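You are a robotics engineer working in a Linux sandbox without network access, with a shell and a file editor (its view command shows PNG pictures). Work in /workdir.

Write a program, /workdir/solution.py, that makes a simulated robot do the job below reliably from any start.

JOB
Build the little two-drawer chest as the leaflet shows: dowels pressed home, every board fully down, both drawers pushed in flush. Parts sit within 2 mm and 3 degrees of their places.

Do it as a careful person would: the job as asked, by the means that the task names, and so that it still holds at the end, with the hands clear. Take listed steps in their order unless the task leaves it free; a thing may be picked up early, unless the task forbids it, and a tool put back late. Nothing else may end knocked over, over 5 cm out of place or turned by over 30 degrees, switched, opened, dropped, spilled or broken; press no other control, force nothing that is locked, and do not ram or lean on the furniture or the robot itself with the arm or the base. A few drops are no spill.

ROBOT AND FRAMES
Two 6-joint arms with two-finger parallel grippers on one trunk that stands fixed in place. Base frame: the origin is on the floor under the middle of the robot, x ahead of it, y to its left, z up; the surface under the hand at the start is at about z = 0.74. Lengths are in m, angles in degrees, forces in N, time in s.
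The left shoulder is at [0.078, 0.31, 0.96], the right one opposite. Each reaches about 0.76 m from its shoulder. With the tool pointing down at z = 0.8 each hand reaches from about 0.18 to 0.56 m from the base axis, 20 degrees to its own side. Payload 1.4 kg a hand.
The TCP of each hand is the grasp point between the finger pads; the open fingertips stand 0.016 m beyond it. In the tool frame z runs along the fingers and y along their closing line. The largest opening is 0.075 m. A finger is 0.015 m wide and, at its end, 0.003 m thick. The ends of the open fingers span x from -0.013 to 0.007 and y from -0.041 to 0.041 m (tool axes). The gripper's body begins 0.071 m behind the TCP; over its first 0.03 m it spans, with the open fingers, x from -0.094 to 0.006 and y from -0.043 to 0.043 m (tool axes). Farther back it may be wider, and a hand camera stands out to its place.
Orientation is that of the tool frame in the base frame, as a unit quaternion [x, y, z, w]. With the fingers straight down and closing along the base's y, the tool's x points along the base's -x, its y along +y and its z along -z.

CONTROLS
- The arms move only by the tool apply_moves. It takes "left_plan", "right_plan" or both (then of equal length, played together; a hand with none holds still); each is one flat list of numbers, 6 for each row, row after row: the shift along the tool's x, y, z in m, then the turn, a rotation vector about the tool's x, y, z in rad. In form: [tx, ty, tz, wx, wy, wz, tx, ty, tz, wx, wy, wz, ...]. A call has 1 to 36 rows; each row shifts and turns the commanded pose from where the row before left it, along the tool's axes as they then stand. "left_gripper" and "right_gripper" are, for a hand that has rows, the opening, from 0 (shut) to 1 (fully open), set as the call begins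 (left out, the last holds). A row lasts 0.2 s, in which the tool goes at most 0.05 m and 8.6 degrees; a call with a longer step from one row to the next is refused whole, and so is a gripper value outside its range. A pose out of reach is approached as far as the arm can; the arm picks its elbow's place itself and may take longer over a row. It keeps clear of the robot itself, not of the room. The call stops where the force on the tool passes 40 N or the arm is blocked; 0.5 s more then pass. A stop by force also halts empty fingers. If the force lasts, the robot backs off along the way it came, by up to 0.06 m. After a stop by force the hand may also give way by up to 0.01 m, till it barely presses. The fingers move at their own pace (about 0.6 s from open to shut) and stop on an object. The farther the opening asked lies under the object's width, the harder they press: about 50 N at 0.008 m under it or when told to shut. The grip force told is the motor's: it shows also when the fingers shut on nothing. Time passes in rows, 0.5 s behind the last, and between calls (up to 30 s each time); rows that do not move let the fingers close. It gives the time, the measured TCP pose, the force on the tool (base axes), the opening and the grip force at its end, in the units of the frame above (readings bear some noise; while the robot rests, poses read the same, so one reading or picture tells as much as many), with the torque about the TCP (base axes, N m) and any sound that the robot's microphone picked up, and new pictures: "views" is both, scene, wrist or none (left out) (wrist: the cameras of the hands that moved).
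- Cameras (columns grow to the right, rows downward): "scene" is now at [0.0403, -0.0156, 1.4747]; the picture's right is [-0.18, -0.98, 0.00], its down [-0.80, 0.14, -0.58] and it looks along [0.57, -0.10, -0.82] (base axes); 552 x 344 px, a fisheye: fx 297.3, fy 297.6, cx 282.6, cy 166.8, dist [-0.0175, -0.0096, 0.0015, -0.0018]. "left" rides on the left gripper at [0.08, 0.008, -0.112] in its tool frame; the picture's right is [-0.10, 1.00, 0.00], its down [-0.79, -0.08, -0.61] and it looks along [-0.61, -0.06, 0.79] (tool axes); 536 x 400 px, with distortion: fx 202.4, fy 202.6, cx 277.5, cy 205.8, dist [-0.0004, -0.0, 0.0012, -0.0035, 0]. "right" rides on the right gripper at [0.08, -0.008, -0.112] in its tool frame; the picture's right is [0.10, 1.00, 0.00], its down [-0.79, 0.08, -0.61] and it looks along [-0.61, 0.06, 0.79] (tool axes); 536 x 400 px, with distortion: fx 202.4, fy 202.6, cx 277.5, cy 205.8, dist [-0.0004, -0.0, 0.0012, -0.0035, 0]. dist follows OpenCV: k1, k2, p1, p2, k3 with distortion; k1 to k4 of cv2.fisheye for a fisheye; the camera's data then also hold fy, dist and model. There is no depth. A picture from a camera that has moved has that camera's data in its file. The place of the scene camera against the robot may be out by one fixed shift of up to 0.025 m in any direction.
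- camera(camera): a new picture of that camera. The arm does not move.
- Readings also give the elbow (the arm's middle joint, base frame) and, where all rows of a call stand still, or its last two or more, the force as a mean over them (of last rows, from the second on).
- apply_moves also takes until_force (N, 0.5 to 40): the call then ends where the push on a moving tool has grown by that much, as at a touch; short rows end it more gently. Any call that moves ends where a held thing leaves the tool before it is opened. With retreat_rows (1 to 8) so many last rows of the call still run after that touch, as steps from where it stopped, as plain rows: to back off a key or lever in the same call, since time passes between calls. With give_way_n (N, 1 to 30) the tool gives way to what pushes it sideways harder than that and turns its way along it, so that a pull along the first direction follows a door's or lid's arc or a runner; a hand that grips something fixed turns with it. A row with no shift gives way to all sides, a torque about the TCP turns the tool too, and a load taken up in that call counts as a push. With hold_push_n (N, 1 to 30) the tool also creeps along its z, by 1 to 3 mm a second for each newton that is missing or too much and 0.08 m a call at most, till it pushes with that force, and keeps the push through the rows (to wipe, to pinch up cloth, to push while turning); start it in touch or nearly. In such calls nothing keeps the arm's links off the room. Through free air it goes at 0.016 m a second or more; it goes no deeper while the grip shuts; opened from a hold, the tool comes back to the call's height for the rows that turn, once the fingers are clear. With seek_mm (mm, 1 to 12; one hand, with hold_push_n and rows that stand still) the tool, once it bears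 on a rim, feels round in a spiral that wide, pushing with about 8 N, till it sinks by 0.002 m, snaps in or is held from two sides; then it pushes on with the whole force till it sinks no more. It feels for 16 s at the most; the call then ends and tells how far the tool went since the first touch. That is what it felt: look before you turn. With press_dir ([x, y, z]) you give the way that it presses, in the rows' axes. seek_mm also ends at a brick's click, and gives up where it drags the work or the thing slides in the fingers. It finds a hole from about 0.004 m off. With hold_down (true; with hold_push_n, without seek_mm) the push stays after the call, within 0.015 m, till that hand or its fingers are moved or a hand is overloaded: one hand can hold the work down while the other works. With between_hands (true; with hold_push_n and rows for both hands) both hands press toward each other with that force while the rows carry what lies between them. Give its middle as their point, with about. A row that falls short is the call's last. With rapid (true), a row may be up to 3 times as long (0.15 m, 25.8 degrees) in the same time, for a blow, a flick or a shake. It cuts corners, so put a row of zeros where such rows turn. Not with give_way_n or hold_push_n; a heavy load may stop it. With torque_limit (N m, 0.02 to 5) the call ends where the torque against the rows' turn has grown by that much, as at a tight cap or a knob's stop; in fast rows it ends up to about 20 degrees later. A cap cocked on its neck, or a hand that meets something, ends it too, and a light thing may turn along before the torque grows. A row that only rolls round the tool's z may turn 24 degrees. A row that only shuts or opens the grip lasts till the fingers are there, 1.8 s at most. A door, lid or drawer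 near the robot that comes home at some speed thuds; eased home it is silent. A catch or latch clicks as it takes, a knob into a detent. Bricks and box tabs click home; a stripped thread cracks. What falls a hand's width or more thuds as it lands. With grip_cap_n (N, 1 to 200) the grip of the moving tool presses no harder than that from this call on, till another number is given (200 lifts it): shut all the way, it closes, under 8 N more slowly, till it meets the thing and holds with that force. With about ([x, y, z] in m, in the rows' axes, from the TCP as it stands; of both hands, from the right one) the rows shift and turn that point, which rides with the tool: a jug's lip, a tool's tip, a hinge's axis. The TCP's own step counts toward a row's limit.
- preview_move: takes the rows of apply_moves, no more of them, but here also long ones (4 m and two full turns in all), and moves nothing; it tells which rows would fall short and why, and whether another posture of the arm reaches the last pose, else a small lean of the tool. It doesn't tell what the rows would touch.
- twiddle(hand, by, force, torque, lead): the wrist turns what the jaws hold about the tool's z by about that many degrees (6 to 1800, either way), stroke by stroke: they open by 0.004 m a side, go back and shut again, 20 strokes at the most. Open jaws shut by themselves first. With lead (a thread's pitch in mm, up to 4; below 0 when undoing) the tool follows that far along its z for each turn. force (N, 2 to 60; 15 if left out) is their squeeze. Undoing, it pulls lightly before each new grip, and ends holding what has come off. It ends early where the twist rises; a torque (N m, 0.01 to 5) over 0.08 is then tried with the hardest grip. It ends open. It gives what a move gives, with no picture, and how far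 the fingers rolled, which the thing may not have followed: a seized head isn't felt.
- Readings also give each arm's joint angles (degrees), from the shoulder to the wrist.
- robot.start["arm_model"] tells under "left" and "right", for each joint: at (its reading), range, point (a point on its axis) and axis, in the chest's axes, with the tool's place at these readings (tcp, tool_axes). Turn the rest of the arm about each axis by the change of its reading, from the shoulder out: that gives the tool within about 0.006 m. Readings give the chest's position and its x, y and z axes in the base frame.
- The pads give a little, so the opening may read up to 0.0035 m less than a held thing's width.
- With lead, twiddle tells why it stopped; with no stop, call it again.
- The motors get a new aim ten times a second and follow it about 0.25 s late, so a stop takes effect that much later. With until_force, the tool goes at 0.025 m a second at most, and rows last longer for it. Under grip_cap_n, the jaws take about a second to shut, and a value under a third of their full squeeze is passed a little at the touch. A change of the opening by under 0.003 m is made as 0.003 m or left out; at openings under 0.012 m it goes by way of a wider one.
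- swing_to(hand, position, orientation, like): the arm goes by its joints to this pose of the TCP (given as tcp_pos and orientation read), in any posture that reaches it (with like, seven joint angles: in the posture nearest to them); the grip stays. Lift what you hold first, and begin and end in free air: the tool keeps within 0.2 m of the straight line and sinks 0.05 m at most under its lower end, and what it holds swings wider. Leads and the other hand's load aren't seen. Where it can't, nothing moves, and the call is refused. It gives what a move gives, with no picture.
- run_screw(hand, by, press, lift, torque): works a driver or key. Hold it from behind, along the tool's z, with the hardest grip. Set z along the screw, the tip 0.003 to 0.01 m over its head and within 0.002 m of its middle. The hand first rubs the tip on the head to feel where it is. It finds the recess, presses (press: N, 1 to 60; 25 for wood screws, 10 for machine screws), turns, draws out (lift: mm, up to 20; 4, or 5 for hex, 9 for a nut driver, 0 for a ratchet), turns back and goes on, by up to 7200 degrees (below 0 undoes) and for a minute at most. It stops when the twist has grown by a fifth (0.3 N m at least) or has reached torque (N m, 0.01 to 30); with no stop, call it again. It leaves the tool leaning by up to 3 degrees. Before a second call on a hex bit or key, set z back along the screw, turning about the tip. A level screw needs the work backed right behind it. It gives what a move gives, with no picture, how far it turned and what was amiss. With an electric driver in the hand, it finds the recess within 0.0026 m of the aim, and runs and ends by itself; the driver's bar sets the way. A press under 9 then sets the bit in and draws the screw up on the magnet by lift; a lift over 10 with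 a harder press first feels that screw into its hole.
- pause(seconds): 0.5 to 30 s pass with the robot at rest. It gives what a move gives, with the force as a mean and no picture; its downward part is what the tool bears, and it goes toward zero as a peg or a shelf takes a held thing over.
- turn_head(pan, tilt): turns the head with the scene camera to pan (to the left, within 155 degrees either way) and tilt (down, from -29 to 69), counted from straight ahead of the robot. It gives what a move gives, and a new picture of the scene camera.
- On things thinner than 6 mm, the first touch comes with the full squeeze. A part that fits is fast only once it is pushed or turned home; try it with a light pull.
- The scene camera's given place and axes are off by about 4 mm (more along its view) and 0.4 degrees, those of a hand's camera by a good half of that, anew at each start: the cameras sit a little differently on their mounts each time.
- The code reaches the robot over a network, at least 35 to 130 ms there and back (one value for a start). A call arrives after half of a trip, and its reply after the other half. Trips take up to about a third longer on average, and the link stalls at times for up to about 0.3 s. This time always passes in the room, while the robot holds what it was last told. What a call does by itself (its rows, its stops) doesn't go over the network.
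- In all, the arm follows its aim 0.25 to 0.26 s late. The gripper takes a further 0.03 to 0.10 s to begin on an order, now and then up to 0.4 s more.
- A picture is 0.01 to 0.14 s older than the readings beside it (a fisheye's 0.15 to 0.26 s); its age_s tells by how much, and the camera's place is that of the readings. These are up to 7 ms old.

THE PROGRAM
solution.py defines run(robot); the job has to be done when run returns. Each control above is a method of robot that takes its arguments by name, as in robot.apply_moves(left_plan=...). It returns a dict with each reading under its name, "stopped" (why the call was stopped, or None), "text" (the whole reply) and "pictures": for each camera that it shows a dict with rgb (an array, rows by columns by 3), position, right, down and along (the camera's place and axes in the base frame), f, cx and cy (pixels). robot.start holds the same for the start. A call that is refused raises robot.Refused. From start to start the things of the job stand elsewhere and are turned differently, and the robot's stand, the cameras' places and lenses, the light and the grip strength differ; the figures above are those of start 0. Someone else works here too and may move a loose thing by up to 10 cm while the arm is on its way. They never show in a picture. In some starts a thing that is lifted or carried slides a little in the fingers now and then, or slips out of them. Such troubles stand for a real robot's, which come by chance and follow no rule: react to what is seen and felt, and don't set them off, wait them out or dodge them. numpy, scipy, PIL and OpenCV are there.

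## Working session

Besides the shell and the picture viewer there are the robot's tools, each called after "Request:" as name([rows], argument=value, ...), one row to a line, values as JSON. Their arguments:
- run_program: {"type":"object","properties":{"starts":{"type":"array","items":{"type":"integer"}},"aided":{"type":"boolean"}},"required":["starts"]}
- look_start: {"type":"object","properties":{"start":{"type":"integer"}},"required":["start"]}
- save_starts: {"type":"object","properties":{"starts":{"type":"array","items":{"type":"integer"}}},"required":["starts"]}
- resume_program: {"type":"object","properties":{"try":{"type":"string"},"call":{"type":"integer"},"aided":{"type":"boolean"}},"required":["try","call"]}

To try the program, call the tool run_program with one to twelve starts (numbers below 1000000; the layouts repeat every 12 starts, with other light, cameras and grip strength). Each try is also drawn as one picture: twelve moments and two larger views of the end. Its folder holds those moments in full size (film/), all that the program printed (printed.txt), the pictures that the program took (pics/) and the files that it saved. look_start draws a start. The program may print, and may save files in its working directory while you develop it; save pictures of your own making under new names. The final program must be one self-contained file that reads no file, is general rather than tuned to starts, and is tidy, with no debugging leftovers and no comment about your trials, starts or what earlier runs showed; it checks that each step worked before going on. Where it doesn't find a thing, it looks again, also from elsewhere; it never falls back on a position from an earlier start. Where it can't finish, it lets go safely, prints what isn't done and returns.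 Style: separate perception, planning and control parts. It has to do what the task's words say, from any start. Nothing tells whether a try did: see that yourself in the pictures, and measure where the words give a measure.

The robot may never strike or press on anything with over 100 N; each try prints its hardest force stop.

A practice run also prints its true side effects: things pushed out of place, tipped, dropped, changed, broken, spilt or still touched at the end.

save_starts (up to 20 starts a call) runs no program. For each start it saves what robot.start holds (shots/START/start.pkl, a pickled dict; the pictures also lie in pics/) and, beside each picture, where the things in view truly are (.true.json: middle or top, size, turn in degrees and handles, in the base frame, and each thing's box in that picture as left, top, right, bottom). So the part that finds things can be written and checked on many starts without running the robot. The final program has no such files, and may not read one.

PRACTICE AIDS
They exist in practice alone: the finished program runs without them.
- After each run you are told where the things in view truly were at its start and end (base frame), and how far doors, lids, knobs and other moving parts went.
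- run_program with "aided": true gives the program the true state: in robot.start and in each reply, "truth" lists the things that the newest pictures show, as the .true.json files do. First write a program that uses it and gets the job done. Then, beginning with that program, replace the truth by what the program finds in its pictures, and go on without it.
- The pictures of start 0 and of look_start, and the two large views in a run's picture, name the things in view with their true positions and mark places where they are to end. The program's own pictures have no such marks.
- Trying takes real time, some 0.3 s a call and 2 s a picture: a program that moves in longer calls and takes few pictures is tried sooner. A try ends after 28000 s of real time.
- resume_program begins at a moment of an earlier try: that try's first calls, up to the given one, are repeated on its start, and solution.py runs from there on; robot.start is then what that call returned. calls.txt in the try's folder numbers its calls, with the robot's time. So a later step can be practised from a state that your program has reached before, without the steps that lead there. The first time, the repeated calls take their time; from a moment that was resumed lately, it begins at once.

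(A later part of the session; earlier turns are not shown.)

```bash
cd /workdir; cat src/z_job.py src/zz_run.py
```

```text
# ======================================================================================
# The job as a whole
# ======================================================================================

# Where the work board's middle is wanted, ahead of the robot; after the longest pull it still lies safely on the table.
DOWEL_DISTANCE, CARCASS_DISTANCE, LONGEST_PULL = 0.405, 0.35, 0.18


class Job:
    def __init__(self, robot):
        self.world = World()
        self.rig = Rig(robot, self.world)
        self.survey = Survey(self.rig)
        self.bench = Bench(self.survey)
        self.dowelling, self.carcass, self.drawers = Dowelling(self.bench), Carcass(self.bench), Drawers(self.bench)
        self.origin = None

    def persist(self, step, done, setbacks=6, rounds=12):
        """Repeats a step until it is done, and sets things straight after each trouble."""
        for _ in range(rounds):
            if done():
                return
            try:
                if self.world.lost():
                    self.survey.relocate()
                for part in self.world.parts():
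                    if part.hand and part.errand is not None:
                        self.bench.deliver(part)
                step()
            except MISHAPS:
                setbacks -= 1
                if setbacks < 0:
                    raise
                self.recover()
        if not done():
            raise Trouble('the step makes no headway')

    def recover(self):
        """Frees the hands, the empty ones first, and finds out what has become of their loads."""
        if self.rig.onlooker:
            with contextlib.suppress(*MISHAPS):
                self.rig.park(self.rig.onlooker)
        for hand in sorted(HANDS, key=lambda hand: bool(self.world.load(hand))):
            arm, load = self.rig.arms[hand], self.world.load(hand)
            if load and arm.width < 0.001:
                self.write_off(load)
            with contextlib.suppress(*MISHAPS):
                self.rig.relax(hand)
                if not self.world.load(hand) and arm.gripping:
                    self.rig.set_fingers(hand, arm.width + 0.01)
                bulky = self.world.load(hand) not in (None, *self.world.dowels)
                if not bulky and self.rig.plan.space(hand).clearance(self.rig.tool(hand), arm.width) < 0.01:
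                    self.rig.glide(hand, self.rig.plan.withdrawal(hand))

    def write_off(self, load):
        """Notes that a part has fallen from the fingers."""
        load.hand = load.errand = None
        if load in self.world.dowels:
            self.world.dowels.remove(load)
        else:
            load.rest(self.rig.plan.landing_level(load))
            load.lost = True

    def next_stop(self, goal, least):
        """The pose nearest to a goal to which the hands can slide the work board with holds that score enough; None if that is hardly a move."""
        here = self.rig.cal.board()
        distance = np.linalg.norm((goal - here)[:2, 3])
        for length in np.arange(distance, 0.014, -0.006):
            place = blend(here, goal, length / distance)
            if all(self.rig.plan.handle(hand, inverse(here) @ place).score > least for hand in HANDS):
                return place
        return None

    def slide_board(self, goal, near):
        """Slides the work board toward a goal, with poor holds if the good ones do not bring it near, and tells if it is near."""
        for least in (-4, -12):
            self.persist(lambda: self.bench.slide_board(self.next_stop(goal, least)), lambda: self.next_stop(goal, least) is None, 3, 6)
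            if np.linalg.norm((goal - self.rig.cal.board())[:2, 3]) < near:
                return True
        return False

    def draw_board_near(self, distance, near=0.07):
        """Pulls the work board toward the robot as far as that can be done; the work is tried wherever it ends."""
        self.origin = self.rig.cal.board() if self.origin is None else self.origin
        try:
            self.slide_board(shifted(self.origin, [-np.clip(self.origin[0, 3] - distance, 0, LONGEST_PULL), 0, 0]), near)
        except MISHAPS:
            self.recover()

    def set_dowels(self):
        self.draw_board_near(DOWEL_DISTANCE)
        self.persist(self.dowelling.advance, lambda: not self.dowelling.empty, 24, 100)

    def stand_uprights(self):
        self.draw_board_near(CARCASS_DISTANCE)
        for upright in self.world.uprights:
            self.persist(lambda: self.carcass.stand(upright), lambda: upright.home)

    def fit_back(self):
        self.draw_board_near(CARCASS_DISTANCE, 0.033)
        self.persist(self.carcass.fit_back, lambda: self.world.back.home)

    def put_top_on(self):
        self.persist(self.carcass.cap, lambda: self.world.top.home)

    def slide_drawers_in(self):
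        self.persist(self.drawers.advance, lambda: not self.drawers.empty, 8, 30)

    def put_board_back(self):
        if self.origin is not None and not self.slide_board(self.origin, 0.025):
            raise Trouble('the hands find no hold on the work board')

    def leave_safely(self):
        """Puts down whatever the hands still hold."""
        for hand in HANDS:
            with contextlib.suppress(*MISHAPS):
                load = self.world.load(hand)
                if load in self.world.dowels:
                    self.dowelling.lay_out(load)
                elif load:
                    self.bench.set_down(load, load.taken_from)


def run(robot):
    job = Job(robot)
    steps = [('finding the parts', job.survey.begin), ('the dowels', job.set_dowels), ('the partition and the sides', job.stand_uprights),
             ('the back', job.fit_back), ('the top', job.put_top_on), ('the drawers', job.slide_drawers_in)]
    for index, (_, step) in enumerate(steps):
        try:
            step()
        except MISHAPS as trouble:
            print(f'Stopped: {trouble}.  Not done:', ', '.join(name for name, _ in steps[index:]))
            job.leave_safely()
            break
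    try:
        job.put_board_back()
    except MISHAPS as trouble:
        print(f'Stopped: {trouble}.  Not done: putting the work board back')
    with contextlib.suppress(*MISHAPS):
        job.rig.park(*HANDS)
```

```bash
cd /workdir; cat src/l_dowels.py
```

```text
# ======================================================================================
# The job: the dowels
# ======================================================================================

DEEP, SHALLOW = 0.0155, 0.0105
DOWEL_SINKS = 0.011
DOWEL_IN_HAND = spread(1.5, 0.3, 1.5, 1.5, 5, 1.5)


class Dowelling:
    """Picks up the dowels, stands them up by passing them from hand to hand, and presses them into the plinth."""

    def __init__(self, bench):
        self.bench, self.survey, self.rig, self.world, self.plan = bench, bench.survey, bench.rig, bench.world, bench.plan
        self.empty = list(HOLES)
        self.misses, self.tries = [], 0

    def mouth(self, hole):
        return apply(self.world.chest.pose, np.array([*hole, PLINTH_TOP]) * MM)

    def ease_at(self, hand, hole):
        """How easily a hand presses a dowel into a hole, and how far it leans for that."""
        options = [(standing_grips(self.mouth(hole) + [0, 0, 0.022], DEEP, [lean]), lean) for lean in (12, 18, 24)]
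        return max((self.plan.ease(hand, grips.tools).max() - (lean - 12) / 5, lean * DEG) for grips, lean in options)

    def holes_of(self, hand):
        """The empty holes that a hand serves about as well as the other one; those it serves far better come first."""
        lead = {hole: max(self.ease_at(hand, hole)[0], -20) - max(self.ease_at(other(hand), hole)[0], -20) for hole in self.empty}
        return sorted((hole for hole in self.empty if lead[hole] > -1), key=lambda hole: -lead[hole])

    def advance(self):
        """Does the next thing toward one more dowel in the plinth."""
        dowel = next((dowel for dowel in self.world.dowels if dowel.hand), None)
        if dowel is None:
            return self.take_next()
        self.tries += 1
        if self.tries > 2:
            return self.lay_out(dowel)
        holes, overlap = self.holes_of(dowel.hand), self.overlap(dowel)
        upright = dowel.grip[2, 2] > 0.8 and 0.0115 < overlap < 0.019
        for hole in holes if upright else ():
            choice = self.way_to_insert(dowel, hole)
            if choice.score > -7:
                return self.insert(dowel, hole, choice)
        if abs(dowel.grip[1, 2]) > 0.5 or dowel.grip[2, 2] < -0.7 or overlap > 0.016 or not self.hand_over(dowel):
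            self.lay_out(dowel)
        return None

    @staticmethod
    def overlap(dowel):
        """How much of a held dowel's length is not clear of the fingers, counted from its held end."""
        along = np.arange(-0.015, 0.0151, 0.0005)
        points = apply(dowel.grip, along[:, None] * UP) * [1, 0, 1]
        between = Solids([make_hand('', 0, np.eye(4))]).distance(points) < 0.0002
        return along[between].max(initial=-0.015) + 0.015

    def way_to_take(self, hand, dowel, squeeze, ignore=()):
        if stands(dowel):
            grips = standing_grips(dowel.pose[:3, 3], *((DEEP, (12, 20, 28)) if self.holes_of(hand) else (SHALLOW, (36, 28))))
        elif squeeze:
            return self.plan.squeeze(hand, dowel, ignore)
        else:
            grips = free_end_grips(dowel.pose)
        grips.merits -= 2 * self.plan.hides(hand, grips.tools, dowel, ignore)
        return self.plan.choose(hand, grips, [np.eye(4)], [dowel, *ignore])

    def choose_dowel(self, ignore=()):
        """The worth of the loose dowel that is best taken next, the dowel, the way to take it, and whether that is a mere squeeze."""
        serves = {hand: bool(self.holes_of(hand)) for hand in HANDS}
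        best = (-np.inf, None, Choice(), False)
        for squeeze in (False, True):
            for dowel, hand in itertools.product(self.world.loose_dowels(), HANDS):
                if squeeze and (best[0] > -3.5 or stands(dowel)):
                    continue
                choice = self.way_to_take(hand, dowel, squeeze, ignore)
                direct = serves[hand] if stands(dowel) else serves[other(hand)]
                worth = choice.score - 2.5 * squeeze - 1.5 * (not direct and not squeeze) + 2 * stands(dowel) - 2 * self.missed(dowel)
                best = max(best, (worth, dowel, choice, squeeze), key=lambda option: option[0])
        return best

    def missed(self, dowel):
        return sum(np.linalg.norm(dowel.pose[:3, 3] - miss) < 0.007 for miss in self.misses)

    def take_next(self):
        """Takes the handiest loose dowel; if none is handy, looks for more or nudges one."""
        if not self.world.loose_dowels():
            self.survey.find_dowels(len(self.empty))
        worth, dowel, choice, squeeze = self.choose_dowel()
        if worth < -6 and len(self.world.loose_dowels()) < len(self.empty):
            self.survey.find_dowels(len(self.empty), views=5)
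            worth, dowel, choice, squeeze = self.choose_dowel()
        if worth < -6 and self.clear_way(worth):
            return None
        if worth < -6:
            pushes = [(self.plan.nudge(hand, loose), loose) for loose in self.world.loose_dowels() for hand in HANDS if not stands(loose)]
            push, loose = max(pushes, key=lambda pair: pair[0].score - 2 * self.missed(pair[1]), default=(Choice(), None))
            if push and push.score - 2 * self.missed(loose) > worth - 1:
                return self.nudge(loose, push)
        if not choice:
            self.world.dowels = []
            raise Trouble('no loose dowel can be taken')
        return self.pick(dowel, choice, squeeze)

    def clear_way(self, worth):
        """Moves a drawer or the top aside if that makes a dowel much easier to take, and tells if there was such a move to try."""
        for part in [*self.world.drawers, self.world.top]:
            if Solids([part]).distance(np.array([dowel.pose[:3, 3] for dowel in self.world.loose_dowels()] + [9 * UP]), 0.1).min() < 0.07:
                better, dowel, free, squeeze = self.choose_dowel([part])
                spare = better - max(worth + 2, -7)
                for place, choice in self.plan.asides(part, dowel.pose[:3, 3]) if spare > 0 else ():
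                    here, part.pose = part.pose, place
                    loss, part.pose = free.score - self.way_to_take(free.hand, dowel, squeeze).score, here
                    if loss < min(spare, 1) + 0.5:
                        if self.survey.still_there(dowel):
                            self.bench.take(part, choice, place)
                            self.bench.deliver(part)
                        return True
        return False

    def approach(self, dowel, choice, replan):
        """Brings a hand over a dowel and looks; tells the choice as it stands then, or None if the dowel is gone."""
        planned = dowel.pose
        self.misses.append(planned[:3, 3])
        if self.plan.hides(choice.hand, choice.tool, dowel) and not self.survey.still_there(dowel):
            return None
        self.rig.go(choice.hand, raised(choice.tool, 0.04), choice.opening)
        dowel.stir(0 if stands(dowel) else 0.6)
        known = list(self.world.dowels)
        self.survey.update_dowels(self.rig.look(choice.hand)[0][0], np.repeat(planned[:2, 3], 2) + [-0.07, 0.07, -0.07, 0.07])
        if dowel not in self.world.dowels or self.world.lost():
            return None
        if self.world.dowels != known or np.linalg.norm(step_between(planned, dowel.pose)[:5] * [1, 1, 1, 0.015, 0.015]) > 0.002:
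            choice = replan()
            if choice.score < -9:
                return None
            self.rig.go(choice.hand, raised(choice.tool, 0.04), choice.opening)
        return choice

    def nudge(self, dowel, push):
        push = self.approach(dowel, push, lambda: self.plan.nudge(push.hand, dowel))
        if push:
            self.bench.line_up(push.hand, lambda: push.tool, 0.012, within=0.0012)
            self.rig.glide(push.hand, raised(push.tool, -0.0015), 0.004)
            self.rig.glide(push.hand, raised(push.end, -0.0015), 0.003)
            self.world.dowels.remove(dowel)
            self.rig.rise(push.hand, 0.035)
            self.survey.find_dowels(len(self.world.loose_dowels()) + 1, (dowel.pose + push.end - push.tool)[:3, 3], 4)

    def pick(self, dowel, choice, squeeze):
        hand = choice.hand
        choice = self.approach(dowel, choice, lambda: self.way_to_take(hand, dowel, squeeze))
        if not choice:
            return
        planned = dowel.pose

        def aim():
            return shifted(choice.tool, (dowel.pose - planned)[:3, 3] * [1, 1, stands(dowel)])

        self.bench.line_up(hand, aim, 0.019 if stands(dowel) else 0.011)
        self.rig.glide(hand, raised(aim(), 0 if stands(dowel) else -0.0015), 0.005)
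        self.world.dowels.remove(dowel)
        self.clamp(hand, dowel)
        self.world.dowels.append(dowel)
        hole = next((hole for hole in self.empty if np.linalg.norm(self.mouth(hole)[:2] - planned[:2, 3]) < 0.004), None)
        if hole and stands(dowel):
            self.drive(dowel, hole)
        else:
            self.rig.rise(hand, 0.04)
            self.check_hold(dowel)

    def clamp(self, hand, dowel):
        width, tool = self.bench.grip(hand, 0.008, 0.03), self.rig.tool(hand)
        if width < 0.0053:
            raise Trouble(f'the {hand} fingers hold something thinner than a dowel')
        grip = inverse(tool) @ dowel.pose
        if abs(grip[1, 2]) > 0.5:
            grip[:3, 2] = np.cross([0, 1, 0], tool[2, :3])
        dowel.hand, dowel.grip, self.tries = hand, clamped(grip, width > 0.02), 0
        dowel.pose = tool @ dowel.grip

    def check_hold(self, dowel):
        return self.bench.check_hold(dowel, DOWEL_IN_HAND)

    def lay_out(self, dowel):
        """Lays a held dowel on the loose top, where there is room to take it by one end."""
        hand = dowel.hand
        tool, place = self.plan.laying(dowel, hand if self.holes_of(other(hand)) else other(hand))
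        self.rig.go(hand, raised(tool, 0.03))
        self.rig.look(hand)
        self.rig.settle(hand, raised(tool, 0.008), within=0.002)
        self.rig.glide(hand, raised(tool, -0.001), 0.004)
        self.rig.release(hand, self.rig.arms[hand].width + 0.01)
        dowel.pose = pose([*dowel.pose[:2, 3], place[2, 3]], place[:3, :3])
        dowel.doubt(spread(3, 3, 0.4, 1, 1, 8))
        self.rig.rise(hand, 0.035)
        self.rig.look(hand)

    def hand_over(self, dowel):
        giver, taker = dowel.hand, other(dowel.hand)
        holes = self.holes_of(taker)
        leans, overlap = ([self.ease_at(taker, holes[0])[1]], DEEP) if holes else ([50 * DEG, 75 * DEG], SHALLOW)
        meeting = self.plan.meeting(dowel, leans, overlap)
        if meeting is None:
            return False
        giving, taking, lean = meeting
        self.rig.go(giver, giving)
        self.check_hold(dowel)
        self.rig.travel(taker, shifted(taking, 0.05 * dowel.pose[:3, 2]), 0.02)
        wanted = axial_grip(lean, min(overlap, 0.028 - self.overlap(dowel)))

        def aim():
            options = spun(dowel.pose @ FLIP, 360) @ inverse(wanted)
            return options[np.argmax(np.sum(options[:, :3, :3] * taking[:3, :3], axis=(1, 2)))]

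        for gap in (0.032, overlap + 0.004, overlap + 0.004):
            self.rig.look(*HANDS)
            self.rig.settle(taker, shifted(aim(), gap * dowel.pose[:3, 2]), way=dowel.pose[:3, 2])
        self.rig.glide(taker, aim(), 0.005)
        self.rig.settle(taker, aim(), within=0.0012, tries=2, way=np.zeros(3))
        self.rig.look(*HANDS)
        self.clamp(taker, dowel)
        dowel.doubt(DOWEL_IN_HAND / 2, self.rig.tool(taker))
        self.rig.set_fingers(giver, 0.02)
        self.rig.glide(giver, shifted(self.rig.tool(giver), 0.04 * unit(0.5 * dowel.pose[:3, 2] - self.rig.tool(giver)[:3, 2])))
        self.rig.look(*HANDS)
        self.rig.park(giver)
        return True

    def way_to_insert(self, dowel, hole):
        grips = Grips(0.01, [(tool, 0) for tool in spun(pose(self.mouth(hole) + DOWEL_END) @ FLIP, 48) @ inverse(dowel.grip)])
        grips.merits = -np.abs(self.plan.cal.joints(dowel.hand, grips.tools)[:, 4]) * 6
        return self.plan.choose(dowel.hand, grips, [np.eye(4)])

    def insert(self, dowel, hole, choice):
        """Lowers a held dowel into a hole, anew if it lands on the rim, and drives it home."""
        hand = dowel.hand

        def aim():
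            return plumb(choice.tool, dowel.grip, self.mouth(hole))

        self.rig.go(hand, raised(choice.tool, 0.025))
        self.survey.watch(dowel, [choice.tool @ dowel.grip])
        for _ in range(3):
            self.check_hold(dowel)
            foot = apply(dowel.grip, DOWEL_END)
            self.bench.line_up(hand, aim, 0.004, foot, tries=6)
            self.rig.glide(hand, raised(aim(), -0.0075), 0.002, point=foot)
            self.rig.look(hand)
            off = apply(dowel.pose, DOWEL_END) - self.mouth(hole)
            if off[2] < -0.0018 and np.linalg.norm(off[:2]) < 0.003:
                return self.drive(dowel, hole)
            self.rig.relax(hand)
            self.rig.rise(hand, 0.008)
            self.world.chest.stir(1)
        raise Trouble('the dowel has not found its hole')

    def bear_down(self, dowel, start, force):
        """Adds some force to the push on a held dowel, along the line straight down from a pose of the hand."""
        sunk = (start - self.rig.tool(dowel.hand))[2, 3]
        self.rig.glide(dowel.hand, raised(start, -sunk - 0.002), 0.001, force=-force * UP, point=apply(dowel.grip, DOWEL_END))

    def drive(self, dowel, hole):
        """Presses a dowel that is in its hole until it snaps, and then home; lets go, and measures how far it stands out."""
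        hand, chest = dowel.hand, self.world.chest
        home = pose(np.array([*hole, PLINTH_TOP]) * MM + DOWEL_END - DOWEL_SINKS * UP)
        start, snaps = self.rig.tool(hand), self.rig.snaps
        with contextlib.suppress(Trouble):
            for force in (6, 3, 3, 3, 3, 3):
                if self.rig.snaps == snaps and self.rig.arms[hand].force[2] < 23:
                    self.bear_down(dowel, start, force)
            self.bear_down(dowel, start, 4)
        snapped = self.rig.snaps > snaps
        chest.stir(1)
        self.rig.relax(hand)
        self.rig.release(hand, 0.02)
        dowel.pose = chest.pose @ raised(home, 0 if snapped else 0.002)
        dowel.doubt(spread(1, 1, 0.5 if snapped else 3, 0.5, 0.5, 0.5))
        self.rig.rise(hand, 0.035)
        seen = dowel in self.rig.look(hand)[1]
        if not seen and not snapped:
            self.world.dowels.remove(dowel)
            self.survey.find_dowels(len(self.world.loose_dowels()) + 1, self.mouth(hole), 3)
        elif dowel.pose[2, 3] < home[2, 3] + (0.002 if snapped else 0.001):
            self.empty.remove(hole)
            self.world.dowels.remove(dowel)
            chest.join(dowel, home)
```

```bash
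cd /workdir; cat src/h_planner.py
```

```text
# ======================================================================================
# Planning: room to move, routes, grasps, meetings of the hands, and views
# ======================================================================================

class Space:
    """Tells how far a hand, with what it carries, stays from some obstacles."""

    BOXES = make_hand('', 0, None).boxes
    HAND = np.vstack([surface(lo, hi, min(0.005 + 0.2 * (TIP - hi[2]), 0.017)) for lo, hi, _ in BOXES])
    OPENS = np.vstack([np.tile([0, np.sign(lo[1] + hi[1]) / 2, 0], (len(surface(lo, hi, min(0.005 + 0.2 * (TIP - hi[2]), 0.017))), 1))
                       for lo, hi, _ in BOXES])

    def __init__(self, obstacles, load=None):
        self.solids = Solids(obstacles)
        self.points, self.opens = self.HAND, self.OPENS
        self.margin = 0.03 * (TIP - self.HAND[:, 2])
        if load:
            carried = apply(load.grip, load.shell())
            self.points, self.opens = np.vstack([self.points, carried]), np.vstack([self.opens, 0 * carried])
            self.margin = np.r_[self.margin, np.zeros(len(carried))]

    def cloud(self, tools, opening):
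        return apply(tools, self.points + np.asarray(opening)[..., None, None] * self.opens)

    def clearance(self, tools, opening, far=0.035):
        return (self.solids.distance(self.cloud(tools, opening), far) - self.margin).min(axis=-1)

    def leeway(self, tools, opening):
        """How far off sideways a hand may be when it comes down to these poses."""
        lower = np.zeros(self.margin.shape + (3,))
        lower[:, 2] = self.margin
        return np.min([(self.solids.distance(self.cloud(raised(tools, up), opening) - lower, 0.01, 8) - self.margin / 2).min(axis=-1)
                       for up in (0, 0.025)], axis=0)


def safety(leeway):
    """A score for the room to be off: 0 if ample, less if tight, falling fast once there is none."""
    return np.interp(leeway / MM, [-100, -2, 0, 1, 2, 3, 4], [-300, -16, -8, -4.5, -2, -0.6, 0])


def comfort(q):
    """A score for joint angles: 0 well inside their limits, less near them or at full stretch, minus infinity beyond."""
    room, stretch = joint_room(q), np.maximum(55 - q[..., 2] / DEG, 0)
    return np.where(room > 0, 3 * np.sqrt(np.clip(room / (12 * DEG), 0, 1)) - 3 - 0.03 * stretch, -np.inf)


class Choice:
    """A chosen way to hold something, or a stroke with its end; the tool's pose is in the frame of the grips it came from."""

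    def __init__(self, score=-np.inf, hand=None, tool=None, opening=0.0, width=0.0, end=None):
        self.score, self.hand, self.tool, self.opening, self.width, self.end = score, hand, tool, opening, width, end

    def __bool__(self):
        return bool(self.score > -14)


def best_of(choices):
    return max(choices, key=lambda choice: choice.score, default=Choice())


def other(hand):
    return HANDS[1 - HANDS.index(hand)]


def drawer_places(spacing, turns):
    """Poses at which a drawer rests safely on the board."""
    return [pose((x, y, 0), rot_z(turn)) @ pose((-0.055, 0, 0)) for turn in turns
            for x in np.arange(-0.15, 0.151, spacing) for y in np.arange(-0.324, 0.325, spacing)]


class Planner:
    def __init__(self, world, cal, arms, lenses):
        self.world, self.cal, self.arms, self.lenses = world, cal, arms, lenses
        self.random = np.random.default_rng(0)

    def tool(self, hand):
        return self.cal.tool(hand, self.arms[hand].q, self.arms[hand].sense)

    def hand(self, hand):
        return make_hand(hand, self.arms[hand].width, self.tool(hand))

    def things(self, ignore=()):
        """All that stands on the table."""
        return [part for part in [self.world.room, *self.world.parts()] if not part.hand and part not in ignore]

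    def space(self, hand):
        """The room that a hand has now, with its load, among the things and the other hand."""
        beside = [part for part in (self.hand(other(hand)), self.world.load(other(hand))) if part]
        return Space(self.things() + beside, self.world.load(hand))

    def near(self, hand, tool):
        """Whether the other arm is near a pose of this hand, or near its way there."""
        way = np.linspace(self.tool(hand)[:3, 3], tool[:3, 3], 6)
        return (np.linalg.norm((way - self.tool(other(hand))[:3, 3])[:, :2], axis=1).min() < 0.3
                or self.apart(hand, np.linspace(self.arms[hand].q, self.cal.joints(hand, tool), 4)) < 0.06)

    def apart(self, hand, joints, beside=None):
        """The least room between the arms while one goes through some joint angles, and the other stays or goes through its own."""
        others = [skeleton(q, other(hand)) for q in ([self.arms[other(hand)].q] if beside is None else beside)]
        return min(elbow_room(one, another) for one in (skeleton(q, hand) for q in joints) for another in others)

    def roomy(self, giver, giving, takings):
        """Whether the arms stay well apart with one hand at a pose and the other at each of some."""
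        return self.apart(giver, [self.cal.joints(giver, giving)], self.cal.joints(other(giver), np.array(takings))) > 0.005

    def hides(self, hand, tools, part, ignore=()):
        """Whether other things hide a part from a hand's camera, a little above some poses."""
        eyes, point = (raised(tools, 0.03) @ inverse(self.cal.fingers[hand]))[..., :3, 3], part.pose[:3, 3] + 0.003 * UP
        return Solids(self.things([part, *ignore])).cast(point, eyes - point)[0] < 1

    def withdrawal(self, hand):
        """A pose a few centimetres off to which a hand gets clear of everything by the freest way."""
        tool = self.tool(hand)
        ways = unit([UP + back * -tool[:3, 2] + aside * tool[:3, 0] + 1e-3 for back in (0, 1, 4) for aside in (0, -1, 1, -3, 3)])
        tools = np.array([[shifted(tool, length * way) for way in ways] for length in (0.006, 0.018, 0.035)])
        clear = self.space(hand).clearance(tools, self.arms[hand].width, 0.02).sum(axis=0)
        return tools[-1, np.argmax(clear + 0.01 * ways[:, 2] + np.minimum(joint_room(self.cal.joints(hand, tools[-1])), 0))]

    def ease(self, hand, tools, rise=0.03):
        """The comfort of the joints at some tool poses and above them."""
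        return np.minimum(comfort(self.cal.joints(hand, tools)), comfort(self.cal.joints(hand, raised(tools, rise))) + 1)

    def above(self, hand, tool, height):
        """The pose straight over another, as near to a height as the joints allow."""
        tools = np.array([raised(tool, up) for up in np.linspace(height, 0.03, 10)])
        room = joint_room(self.cal.joints(hand, tools))
        return tools[np.argmax(room >= min(DEG, room.max()))]

    def lifted(self, hand, q, height):
        """Joint angles that put the tool higher, drawn in and tilted as far as that takes."""
        tool = self.cal.tool(hand, q)
        outward = self.cal.board()[:3, :3].T @ [np.cos(q[0]), np.sin(q[0]), 0]
        options = [pose(tool[:3, 3] + height * ([0, 0, 1] - inward * outward),
                        rot_about(tilt * DEG * np.cross(outward, [0, 0, 1])) @ tool[:3, :3])
                   for tilt in (0, 8, 16, 26, 38) for inward in (0, 0.4, 1)]
        joints = self.cal.joints(hand, np.array(options))
        return joints[np.argmax(joint_room(joints) > min(0, joint_room(q)))]

    def route(self, hand, goal, opening):
        """Joint angles along a free way to the goal, and the clearance at each."""
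        start, space = self.arms[hand].q, self.space(hand)
        ends = space.clearance(self.cal.tool(hand, np.array([start, goal])), opening).min() - 0.001
        apart = min(self.apart(hand, [start, goal]) - 0.002, 0)
        ups = [[[self.lifted(hand, q, h) for h in (0.025, 0.05, 0.09, 0.13)[:n]] for n in range(5)] for q in (start, goal)]
        ways = [[start, *a, *b[::-1], goal] for a in ups[0] for b in ups[1]]
        for _ in range(30):
            a, b = (up[self.random.integers(1, 5)] for up in ups)
            via = (a[-1] + b[-1]) / 2 + self.random.normal([0, -10, -5, 0, 0, 0], [12, 12, 15, 20, 15, 20]) * DEG
            ways.append([start, *a, np.clip(via, JOINT_LOW, JOINT_HIGH), *b[::-1], goal])
        levers = np.array([0.4, 0.4, 0.35, 0.25, 0.18, 0.12])
        lengths = [np.linalg.norm(np.diff(way, axis=0) * levers, axis=1) for way in ways]
        best, lowest = None, np.inf
        for i in np.argsort([length.sum() for length in lengths]):
            if lengths[i].sum() < lowest and np.all(np.isfinite(ways[i])):
                path = np.vstack([start] + [np.linspace(a, b, int(length / 0.015) + 2)[1:]
                                            for a, b, length in zip(ways[i], ways[i][1:], lengths[i])])
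                clear = space.clearance(self.cal.tool(hand, path), opening)
                cost = lengths[i].sum() * (1 + 25 * np.mean(np.square(np.maximum(1 - clear / 0.025, 0))))
                cost += 1000 * max(min(ends, 0.004) - clear.min(), 0) + 60 * max(min(ends, 0.015) - clear.min(), 0)
                if clear.min() > min(ends, 0.001) and cost < lowest and self.apart(hand, path[::2]) > apart:
                    best, lowest = (path, clear), cost
        if best is None:
            raise Trouble(f'the {hand} hand finds no free way')
        return best

    def choose(self, hand, grips, places, ignore=()):
        """The best of the grips for a part that is to be taken or left at each of some places."""
        tools = np.array(places)[:, None] @ grips.tools
        scores = grips.merits + self.ease(hand, tools).sum(axis=0)
        space, best = Space(self.things(ignore)), Choice()
        order = np.argsort(-scores)
        for batch in np.array_split(order, len(order) // 12 + 1):
            if len(batch) and scores[batch[0]] > max(best.score, -14):
                rated = scores[batch] + safety(space.leeway(tools[:, batch], grips.opening).min(axis=0))
                best = best_of([best, Choice(rated.max(), hand, grips.tools[batch[rated.argmax()]], grips.opening, grips.width)])
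        return best

    def either(self, grips, places, ignore=()):
        return best_of([self.choose(hand, grips, places, ignore) for hand in HANDS])

    def vacant(self, part, places):
        """Those of some places where a part would stand free."""
        around, shell = Solids(self.things([part])), part.shell()
        return (place for place in places if around.distance(apply(raised(place, 0.003), shell), 0.01, 4).min() > 0.008)

    def asides(self, part, point):
        """Places, the nearest first, where a drawer or the loose top is out of the way of a point, and grips for taking it there."""
        if part is self.world.top:
            grips, places = TOP_GRIPS, [pose((x, y, 0.025)) for x in (-0.13, -0.115, -0.1, -0.085) for y in np.arange(-0.05, 0.051, 0.01)]
        else:
            grips, places = DRAWER_GRIPS, drawer_places(0.012, heading(part.pose) + np.array([0, -20, 20, -45, 45]) * DEG)
        steps = np.array([step_between(part.pose, place) for place in places]) * [1, 1, 0, 0, 0, 0.06]
        gaps = Solids([part]).distance(apply(part.pose @ inverse(np.array(places)), point), 0.07)
        tried, lengths = [part.pose], np.linalg.norm(steps, axis=1)
        for place in self.vacant(part, [places[i] for i in np.argsort(lengths - 3 * gaps) if lengths[i] < 0.2]):
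            if len(tried) <= 12 and min(np.linalg.norm((place - known)[:2, 3]) for known in tried) > 0.019:
                tried.append(place)
                choice = self.either(grips, [part.pose, place], [part])
                if choice.score > -5:
                    yield place, choice

    def landing_level(self, part):
        """The level on which a part comes to rest if it falls from where it is."""
        around, upright = Solids(self.things([part])), pose([*part.pose[:2, 3], 0], rot_z(heading(part.pose)))
        levels = np.arange(part.pose[2, 3], TABLE * MM, -MM)
        gaps = around.distance(apply(upright, part.shell()) + levels[:, None, None] * UP, 0.01).min(axis=1)
        return levels[np.argmax(gaps < 0)] if np.any(gaps < 0) else TABLE * MM

    def handle(self, hand, moved):
        """The best hold on the work board for a hand that is to go along with it."""
        room, choices = Space([self.world.room]), []
        for grips in map(copy.copy, HANDLES[hand]):
            ends = moved @ grips.tools
            grips.merits = grips.merits / 3 + self.ease(hand, ends) + safety(room.clearance(raised(ends, 0.03), grips.opening) - 0.02)
            choices.append(self.choose(hand, grips, [np.eye(4)]))
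        return best_of(choices)

    def relay(self, giver, part, grips, goals):
        """Two grips, back to back, for a long wall: one to take it up, and one for the other hand to take it through its goals."""
        along, pairs = grips.tools[:, 0, 3], [(Choice(), Choice())]
        outward = grips.tools[:, 0, 0] * along > 0
        for least in (0.04, 0.06, 0.08, 0.095):
            first = self.choose(giver, grips.only(outward & (along < -least)), [part.pose], [part])
            if first:
                apart = Space([make_hand(giver, grips.opening, first.tool)]).clearance(grips.tools, grips.opening) > 0.015
                pairs.append((first, self.choose(other(giver), grips.only(outward & (along > 0) & apart), goals, [part])))
        return max(pairs, key=lambda pair: pair[0].score / 3 + pair[1].score)

    def rendezvous(self, part, choice):
        """Where a held part is best offered to the other hand, upright."""
        draws = self.random.uniform([-0.15, -0.25, 0.04, -np.pi], [0.15, 0.25, 0.16, np.pi], (4000, 4))
        places = np.array([pose(draw[:3], rot_z(draw[3])) for draw in draws])
        giving, taking = places @ inverse(part.grip), places @ choice.tool
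        rooms = [joint_room(self.cal.joints(hand, tools))
                 for hand, tools in ((part.hand, giving), (choice.hand, taking), (choice.hand, raised(taking, 0.05)))]
        giver, taker = Space(self.things(), part), Space(self.things())
        for i in np.argsort(-np.min(rooms, axis=0))[:300]:
            if (min(room[i] for room in rooms) > 0 and self.roomy(part.hand, giving[i], [taking[i], raised(taking[i], 0.05)])
                    and min(giver.clearance(giving[i], 0.01), taker.clearance(taking[i], 0.02)) > 0.02):
                return places[i]
        raise Trouble(f'the hands find no place to pass the {part.name}')

    def transfer(self, part, last_grips, goals, grips, stages):
        """The grip that takes a part through its goals or, if none does well, to a stage where it is taken anew."""
        direct = self.either(last_grips, [part.pose, *goals], [part])
        if direct.score > -2.5 or not stages:
            return direct, None

        def rough(ways, places):
            return max((ways.merits + self.ease(hand, np.array(places)[:, None] @ ways.tools).sum(axis=0)).max() for hand in HANDS)

        best = direct.score, direct, None
        for stage in sorted(self.vacant(part, stages), key=lambda stage: -rough(grips, [part.pose, stage]) - rough(last_grips, [stage, *goals]))[:6]:
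            first = self.either(grips, [part.pose, stage], [part])
            score = first.score / 3 + self.either(last_grips, [stage, *goals], [part]).score - 1.5
            best = max(best, (score, first, stage), key=lambda option: option[0])
        return best[1:]

    def search(self, hand, dowel, make, low, high, ignore=()):
        """The best of a family of grips or strokes for a dowel, by a random search that narrows round the good ones."""
        space = Space(self.things([dowel, *ignore]))
        settings, kept = self.random.uniform(low, high, (500, len(low))), []
        for width in (0.1, 0.06, 0.04, 0.02, 0):
            tools, openings, tolerances, merits = (np.array(column) for column in zip(*map(make, settings)))
            scores = merits + self.ease(hand, tools).min(axis=1) - 2 * self.hides(hand, tools[:, 0], dowel, ignore)
            hopeful = np.argsort(-scores - safety(tolerances))[:70 if kept else 160]
            hopeful = hopeful[np.isfinite(scores[hopeful])]
            if len(hopeful):
                leeways = np.minimum(space.leeway(tools[hopeful], openings[hopeful, None]).min(axis=1), tolerances[hopeful])
                kept += zip(scores[hopeful] + safety(leeways), settings[hopeful], tools[hopeful], openings[hopeful])
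            kept = sorted(kept, key=lambda entry: -entry[0])[:round(4 + 80 * width)]
            if not kept:
                return Choice()
            parents = np.array([entry[1] for entry in kept])[self.random.integers(len(kept), size=100)]
            reach = width * np.minimum(np.subtract(high, low), 2)
            settings = np.clip(parents + self.random.normal(size=parents.shape) * reach, low, high)
        score, _, tools, opening = kept[0]
        return Choice(score, hand, tools[0], opening, end=tools[-1])

    def squeeze(self, hand, dowel, ignore=()):
        """The best way for a hand to take a lying dowel at all."""
        return self.search(hand, dowel, lambda settings: squeeze_grip(dowel, settings), [-3.5, -28 * DEG, -10 * DEG, -0.008, -0.003, 0.004],
                           [3.5, 50 * DEG, 10 * DEG, 0.008, 0.003, 0.011], ignore)

    def nudge(self, hand, dowel):
        """The best stroke to rake a lying dowel nearer, if it is far off, or else to push it clear of other things."""
        middle, beside = dowel.pose[:3, 3], Solids(self.things([dowel])[1:])
        outward = {arm: (middle - apply(inverse(self.cal.board()), SHOULDER[arm]))[:2] for arm in HANDS}

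        def rake(settings):
            swing, tilt, side = settings
            tools = rake_stroke(dowel, np.arctan2(*outward[hand][::-1]) + swing, tilt, np.copysign(1, side))
            return tools, 0.0, 0.004, -abs(swing) / (15 * DEG) - abs(tilt / DEG - 54) / 6

        def push(settings):
            azimuth, tilt, side, aside = settings
            tools = nudge_stroke(dowel, azimuth, tilt, np.sign(side) * 75 * DEG + side * 25 * DEG, aside)
            # Room that is gained only after more such strokes counts for less.
            strokes = np.arange(0, 7.1, 0.5)
            rooms = beside.distance(middle + 0.004 * UP + np.outer(NUDGE * strokes, unit((tools[1] - tools[0])[:3, 3])), 0.03, 20)
            gains = (rooms - rooms[0]) / NUDGE
            open_ = np.minimum.accumulate(gains) > -0.08
            gain = np.max(gains * np.interp(strokes, [0, 1, 1.5, 7], [0, 1, 0.5, 0.25]), where=open_, initial=0) if open_[2] else -1
            merit = np.interp(gain, [-1, 0.1, 0.3, 1], [-30, -12, -6, 0]) - 8 * abs(tools[0, 2, 0]) - abs(aside) / 0.003
            return tools, 0.0, 0.004, merit

        if min(map(np.linalg.norm, outward.values())) > 0.64:
            return self.search(hand, dowel, rake, [-25 * DEG, 40 * DEG, -1], [25 * DEG, 59 * DEG, 1])
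        return self.search(hand, dowel, push, [-3.5, 0, -1, -0.0025], [3.5, 54 * DEG, 1, 0.0025])

    def laying(self, dowel, picker):
        """The tool pose for letting go of a held dowel on the loose top, and its place there, where a hand can take it by one end."""
        spots = apply(self.world.top.pose, [(x, y, 0.015) for x in (-0.03, -0.01, 0.01) for y in np.arange(-0.09, 0.1, 0.03)])
        ends = np.vstack([apply(dowel.grip, dowel.rounds[0][0]), TIP_CORNERS])
        turns = [tool_axes(azimuth * DEG, tilt * DEG) for azimuth in range(0, 360, 15) for tilt in range(-24, 57, 8)]
        tools = np.array([pose(spot - np.r_[R[:2] @ dowel.grip[:3, 3], (ends @ R[2]).min()], R)
                          for R in turns for spot in spots if spot[0] > RAILS[0] * MM])
        held = tools @ dowel.grip
        scores = self.ease(dowel.hand, tools) - 8 * np.abs(held[:, 2, 2]) + tools[:, 2, 2] ** 2 - 1
        space, best = Space(self.things()), (-14, None, None)
        for i in np.argsort(-scores)[:400]:
            if scores[i] > best[0]:
                place = pose([*held[i, :2, 3], spots[0, 2] + 0.004], rot_z(np.arctan2(held[i, 1, 2], held[i, 0, 2])) @ rot_y(np.pi / 2))
                picks = free_end_grips(place).tools
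                # The dowel may come to rest a little off its place.
                score = scores[i] + np.max(self.ease(picker, picks) + safety(space.leeway(picks, 0.018) - 0.005))
                score += safety(space.leeway(raised(tools[i], 0.005), self.arms[dowel.hand].width + 0.01) - 0.003)
                best = max(best, (score, tools[i], place), key=lambda option: option[0])
        if best[1] is None:
            raise Trouble('there is no room to lay the dowel down')
        return best[1:]

    def meeting(self, dowel, leans, overlap):
        """Poses of giver and taker for passing a held dowel, and the taker's lean; the overlap shrinks if it must."""
        giver, taker = dowel.hand, other(dowel.hand)
        hands, space = Space([make_hand(giver, 0.016, np.eye(4))]), Space(self.things())
        for overlap in np.arange(overlap, 0.008, -0.001):
            offsets = np.vstack([spun(dowel.grip @ FLIP) @ inverse(axial_grip(lean, overlap)) for lean in leans])
            gaps = (hands.solids.distance(hands.cloud(offsets, 0.018)) - 5 * hands.margin).min(axis=1)
            if np.sum(gaps > 0.0015) >= 4:
                break
        side = 1 if giver == 'left' else -1
        low, high = np.array([[0.32, -0.15, 0.86, -110, -10, -110], [0.5, 0.15, 1.06, 10, 100, 110]])
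        draws = self.random.uniform(low, high, (3000, 6))
        for width in (0.08, 0.03, 0):
            tools = inverse(self.cal.board()) @ np.array([
                pose(d[:3], tool_axes(side * d[3] * DEG, d[4] * DEG, d[5] * DEG)) for d in draws])[:, None]
            takers = tools @ offsets
            scores = np.where(gaps > 0, 400 * np.minimum(gaps, 0.003), -np.inf) - 8 * tools[..., 2, 3]
            scores += comfort(self.cal.joints(taker, shifted(takers, 0.05 * (tools @ dowel.grip)[..., :3, 2])))
            for hand, T in ((giver, tools), (taker, takers)):
                q, camera = self.cal.joints(hand, T), T @ inverse(self.cal.fingers[hand])
                scores += comfort(q) - np.nan_to_num(np.abs(q[..., 4]) + 0.3 * np.abs(q[..., 5]))
                scores += np.minimum(-camera[..., 2, 2], 0.4)
                scores += 60 * np.minimum(np.minimum(camera[..., 2, 3], apply(T, -TOOL)[..., 2] - 0.03) - 0.13, 0)
            parents = draws[np.argsort(-scores.max(axis=1))[:30]]
            draws = np.clip(np.repeat(parents, 25, axis=0) + self.random.normal(size=(750, 6)) * width * (high - low), low, high)
        for flat in np.argsort(-scores, axis=None)[:2000:5]:
            i, j = np.unravel_index(flat, scores.shape)
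            if (np.isfinite(scores[i, j]) and self.roomy(giver, tools[i, 0], [takers[i, j]])
                    and space.clearance(np.array([tools[i, 0], takers[i, j]]), 0.02, 0.06).min() > 0.025):
                return tools[i, 0], takers[i, j], leans[j * len(leans) // len(offsets)]
        return None

    def viewpoints(self, hand, points, weights, obstacles):
        """Free tool poses whose camera frames some weighted points, and the points' worth from there; the best come first."""
        count, base = 700, self.cal.board()
        aims = points[self.random.choice(len(points), count, p=weights / weights.sum())]
        draws = self.random.uniform([-70, -10, -100, 0.12], [70, 55, 100, 0.27], (count, 4))
        seat = inverse(self.cal.fingers[hand])
        tools = []
        for aim, (swing, tilt, roll, distance) in zip(aims, draws):
            outward = aim - apply(inverse(base), SHOULDER[hand])
            R = tool_axes(np.arctan2(outward[1], outward[0]) + swing * DEG, tilt * DEG, roll * DEG)
            ray = unit([*self.random.uniform([-0.8, -0.6], [0.8, 0.6]), 1])
            tools.append(pose(aim - R @ apply(seat, distance * ray), R))
        tools = np.array(tools)
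        joints = self.cal.joints(hand, tools)
        tools, joints = (values[joint_room(joints) > 3 * DEG] for values in (tools, joints))
        local = apply(inverse(tools @ seat), points)
        framed = np.all(np.abs(local[..., :2]) < [1.15, 0.85] * local[..., 2:], axis=-1)
        worth = framed * weights * np.minimum(1, 0.18 / np.maximum(np.linalg.norm(local, axis=-1), 0.01)) ** 2
        worth *= np.exp(-0.15 * np.linalg.norm(joints - self.arms[hand].q, axis=1))[:, None]
        space = Space(obstacles, self.world.load(hand))
        for i in np.argsort(-worth.sum(axis=1)):
            if space.clearance(tools[i], self.arms[hand].width) > 0.02:
                yield tools[i], worth[i]

    def view(self, hand, points, weights, floor):
        """The tool pose over a floor whose camera shows most of some weighted points, and how much that is."""
        best = None, 0
        options = (option for option in self.viewpoints(hand, points, weights, self.things()) if option[0][2, 3] > floor)
        for tool, worth in itertools.islice(options, 40):
            if worth.sum() <= best[1]:
                break
            eye = (tool @ inverse(self.cal.fingers[hand]))[:3, 3]
            solids = Solids(self.things()[1:] + [make_hand(hand, self.arms[hand].width, tool)])
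            gain = worth[solids.cast(eye, points - eye)[0] > 0.98].sum()
            if gain > best[1]:
                best = tool, gain
        return best

    def vantage(self, hand, part, way=()):
        """The tool pose whose camera best tells how a part stands to the chest, and the doubt that is left.

        It keeps clear of the hand that holds the part, on their way through some places.
        """
        tools = [place @ inverse(part.grip) for place in (part.pose, *way)] if part.hand else []
        tools += [raised(tool, 0.045) for tool in tools[-1:]]
        busy = [make_hand(part.hand, 0.03, tool) for tool in tools]
        joints = [q for q in (self.cal.joints(part.hand, tool) for tool in tools) if np.all(np.isfinite(q))]
        own, chest = (apply(thing.pose, thing.shell(0.04)) for thing in (part, self.world.chest))
        points = np.vstack([own, chest[np.argsort(Solids([part]).distance(chest, 0.2))[:len(own)]]])
        lens, best = copy.copy(self.lenses[hand]), (None, np.inf)
        options = self.viewpoints(hand, points, np.ones(len(points)), self.things() + busy + list(map(part.at, (part.pose, *way))))
        options = (tool for tool, _ in options if not joints or self.apart(hand, [self.cal.joints(hand, tool)], joints) > 0.03)
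        for tool in itertools.islice(options, 50):
            lens.pose = tool @ inverse(self.cal.fingers[hand])
            blockers = self.things([part, self.world.chest]) + busy[:1] + [make_hand(hand, self.arms[hand].width, tool)]
            best = min(best, (tool, foresee(lens, part, self.world.chest, blockers)), key=lambda option: option[1])
        return best
```

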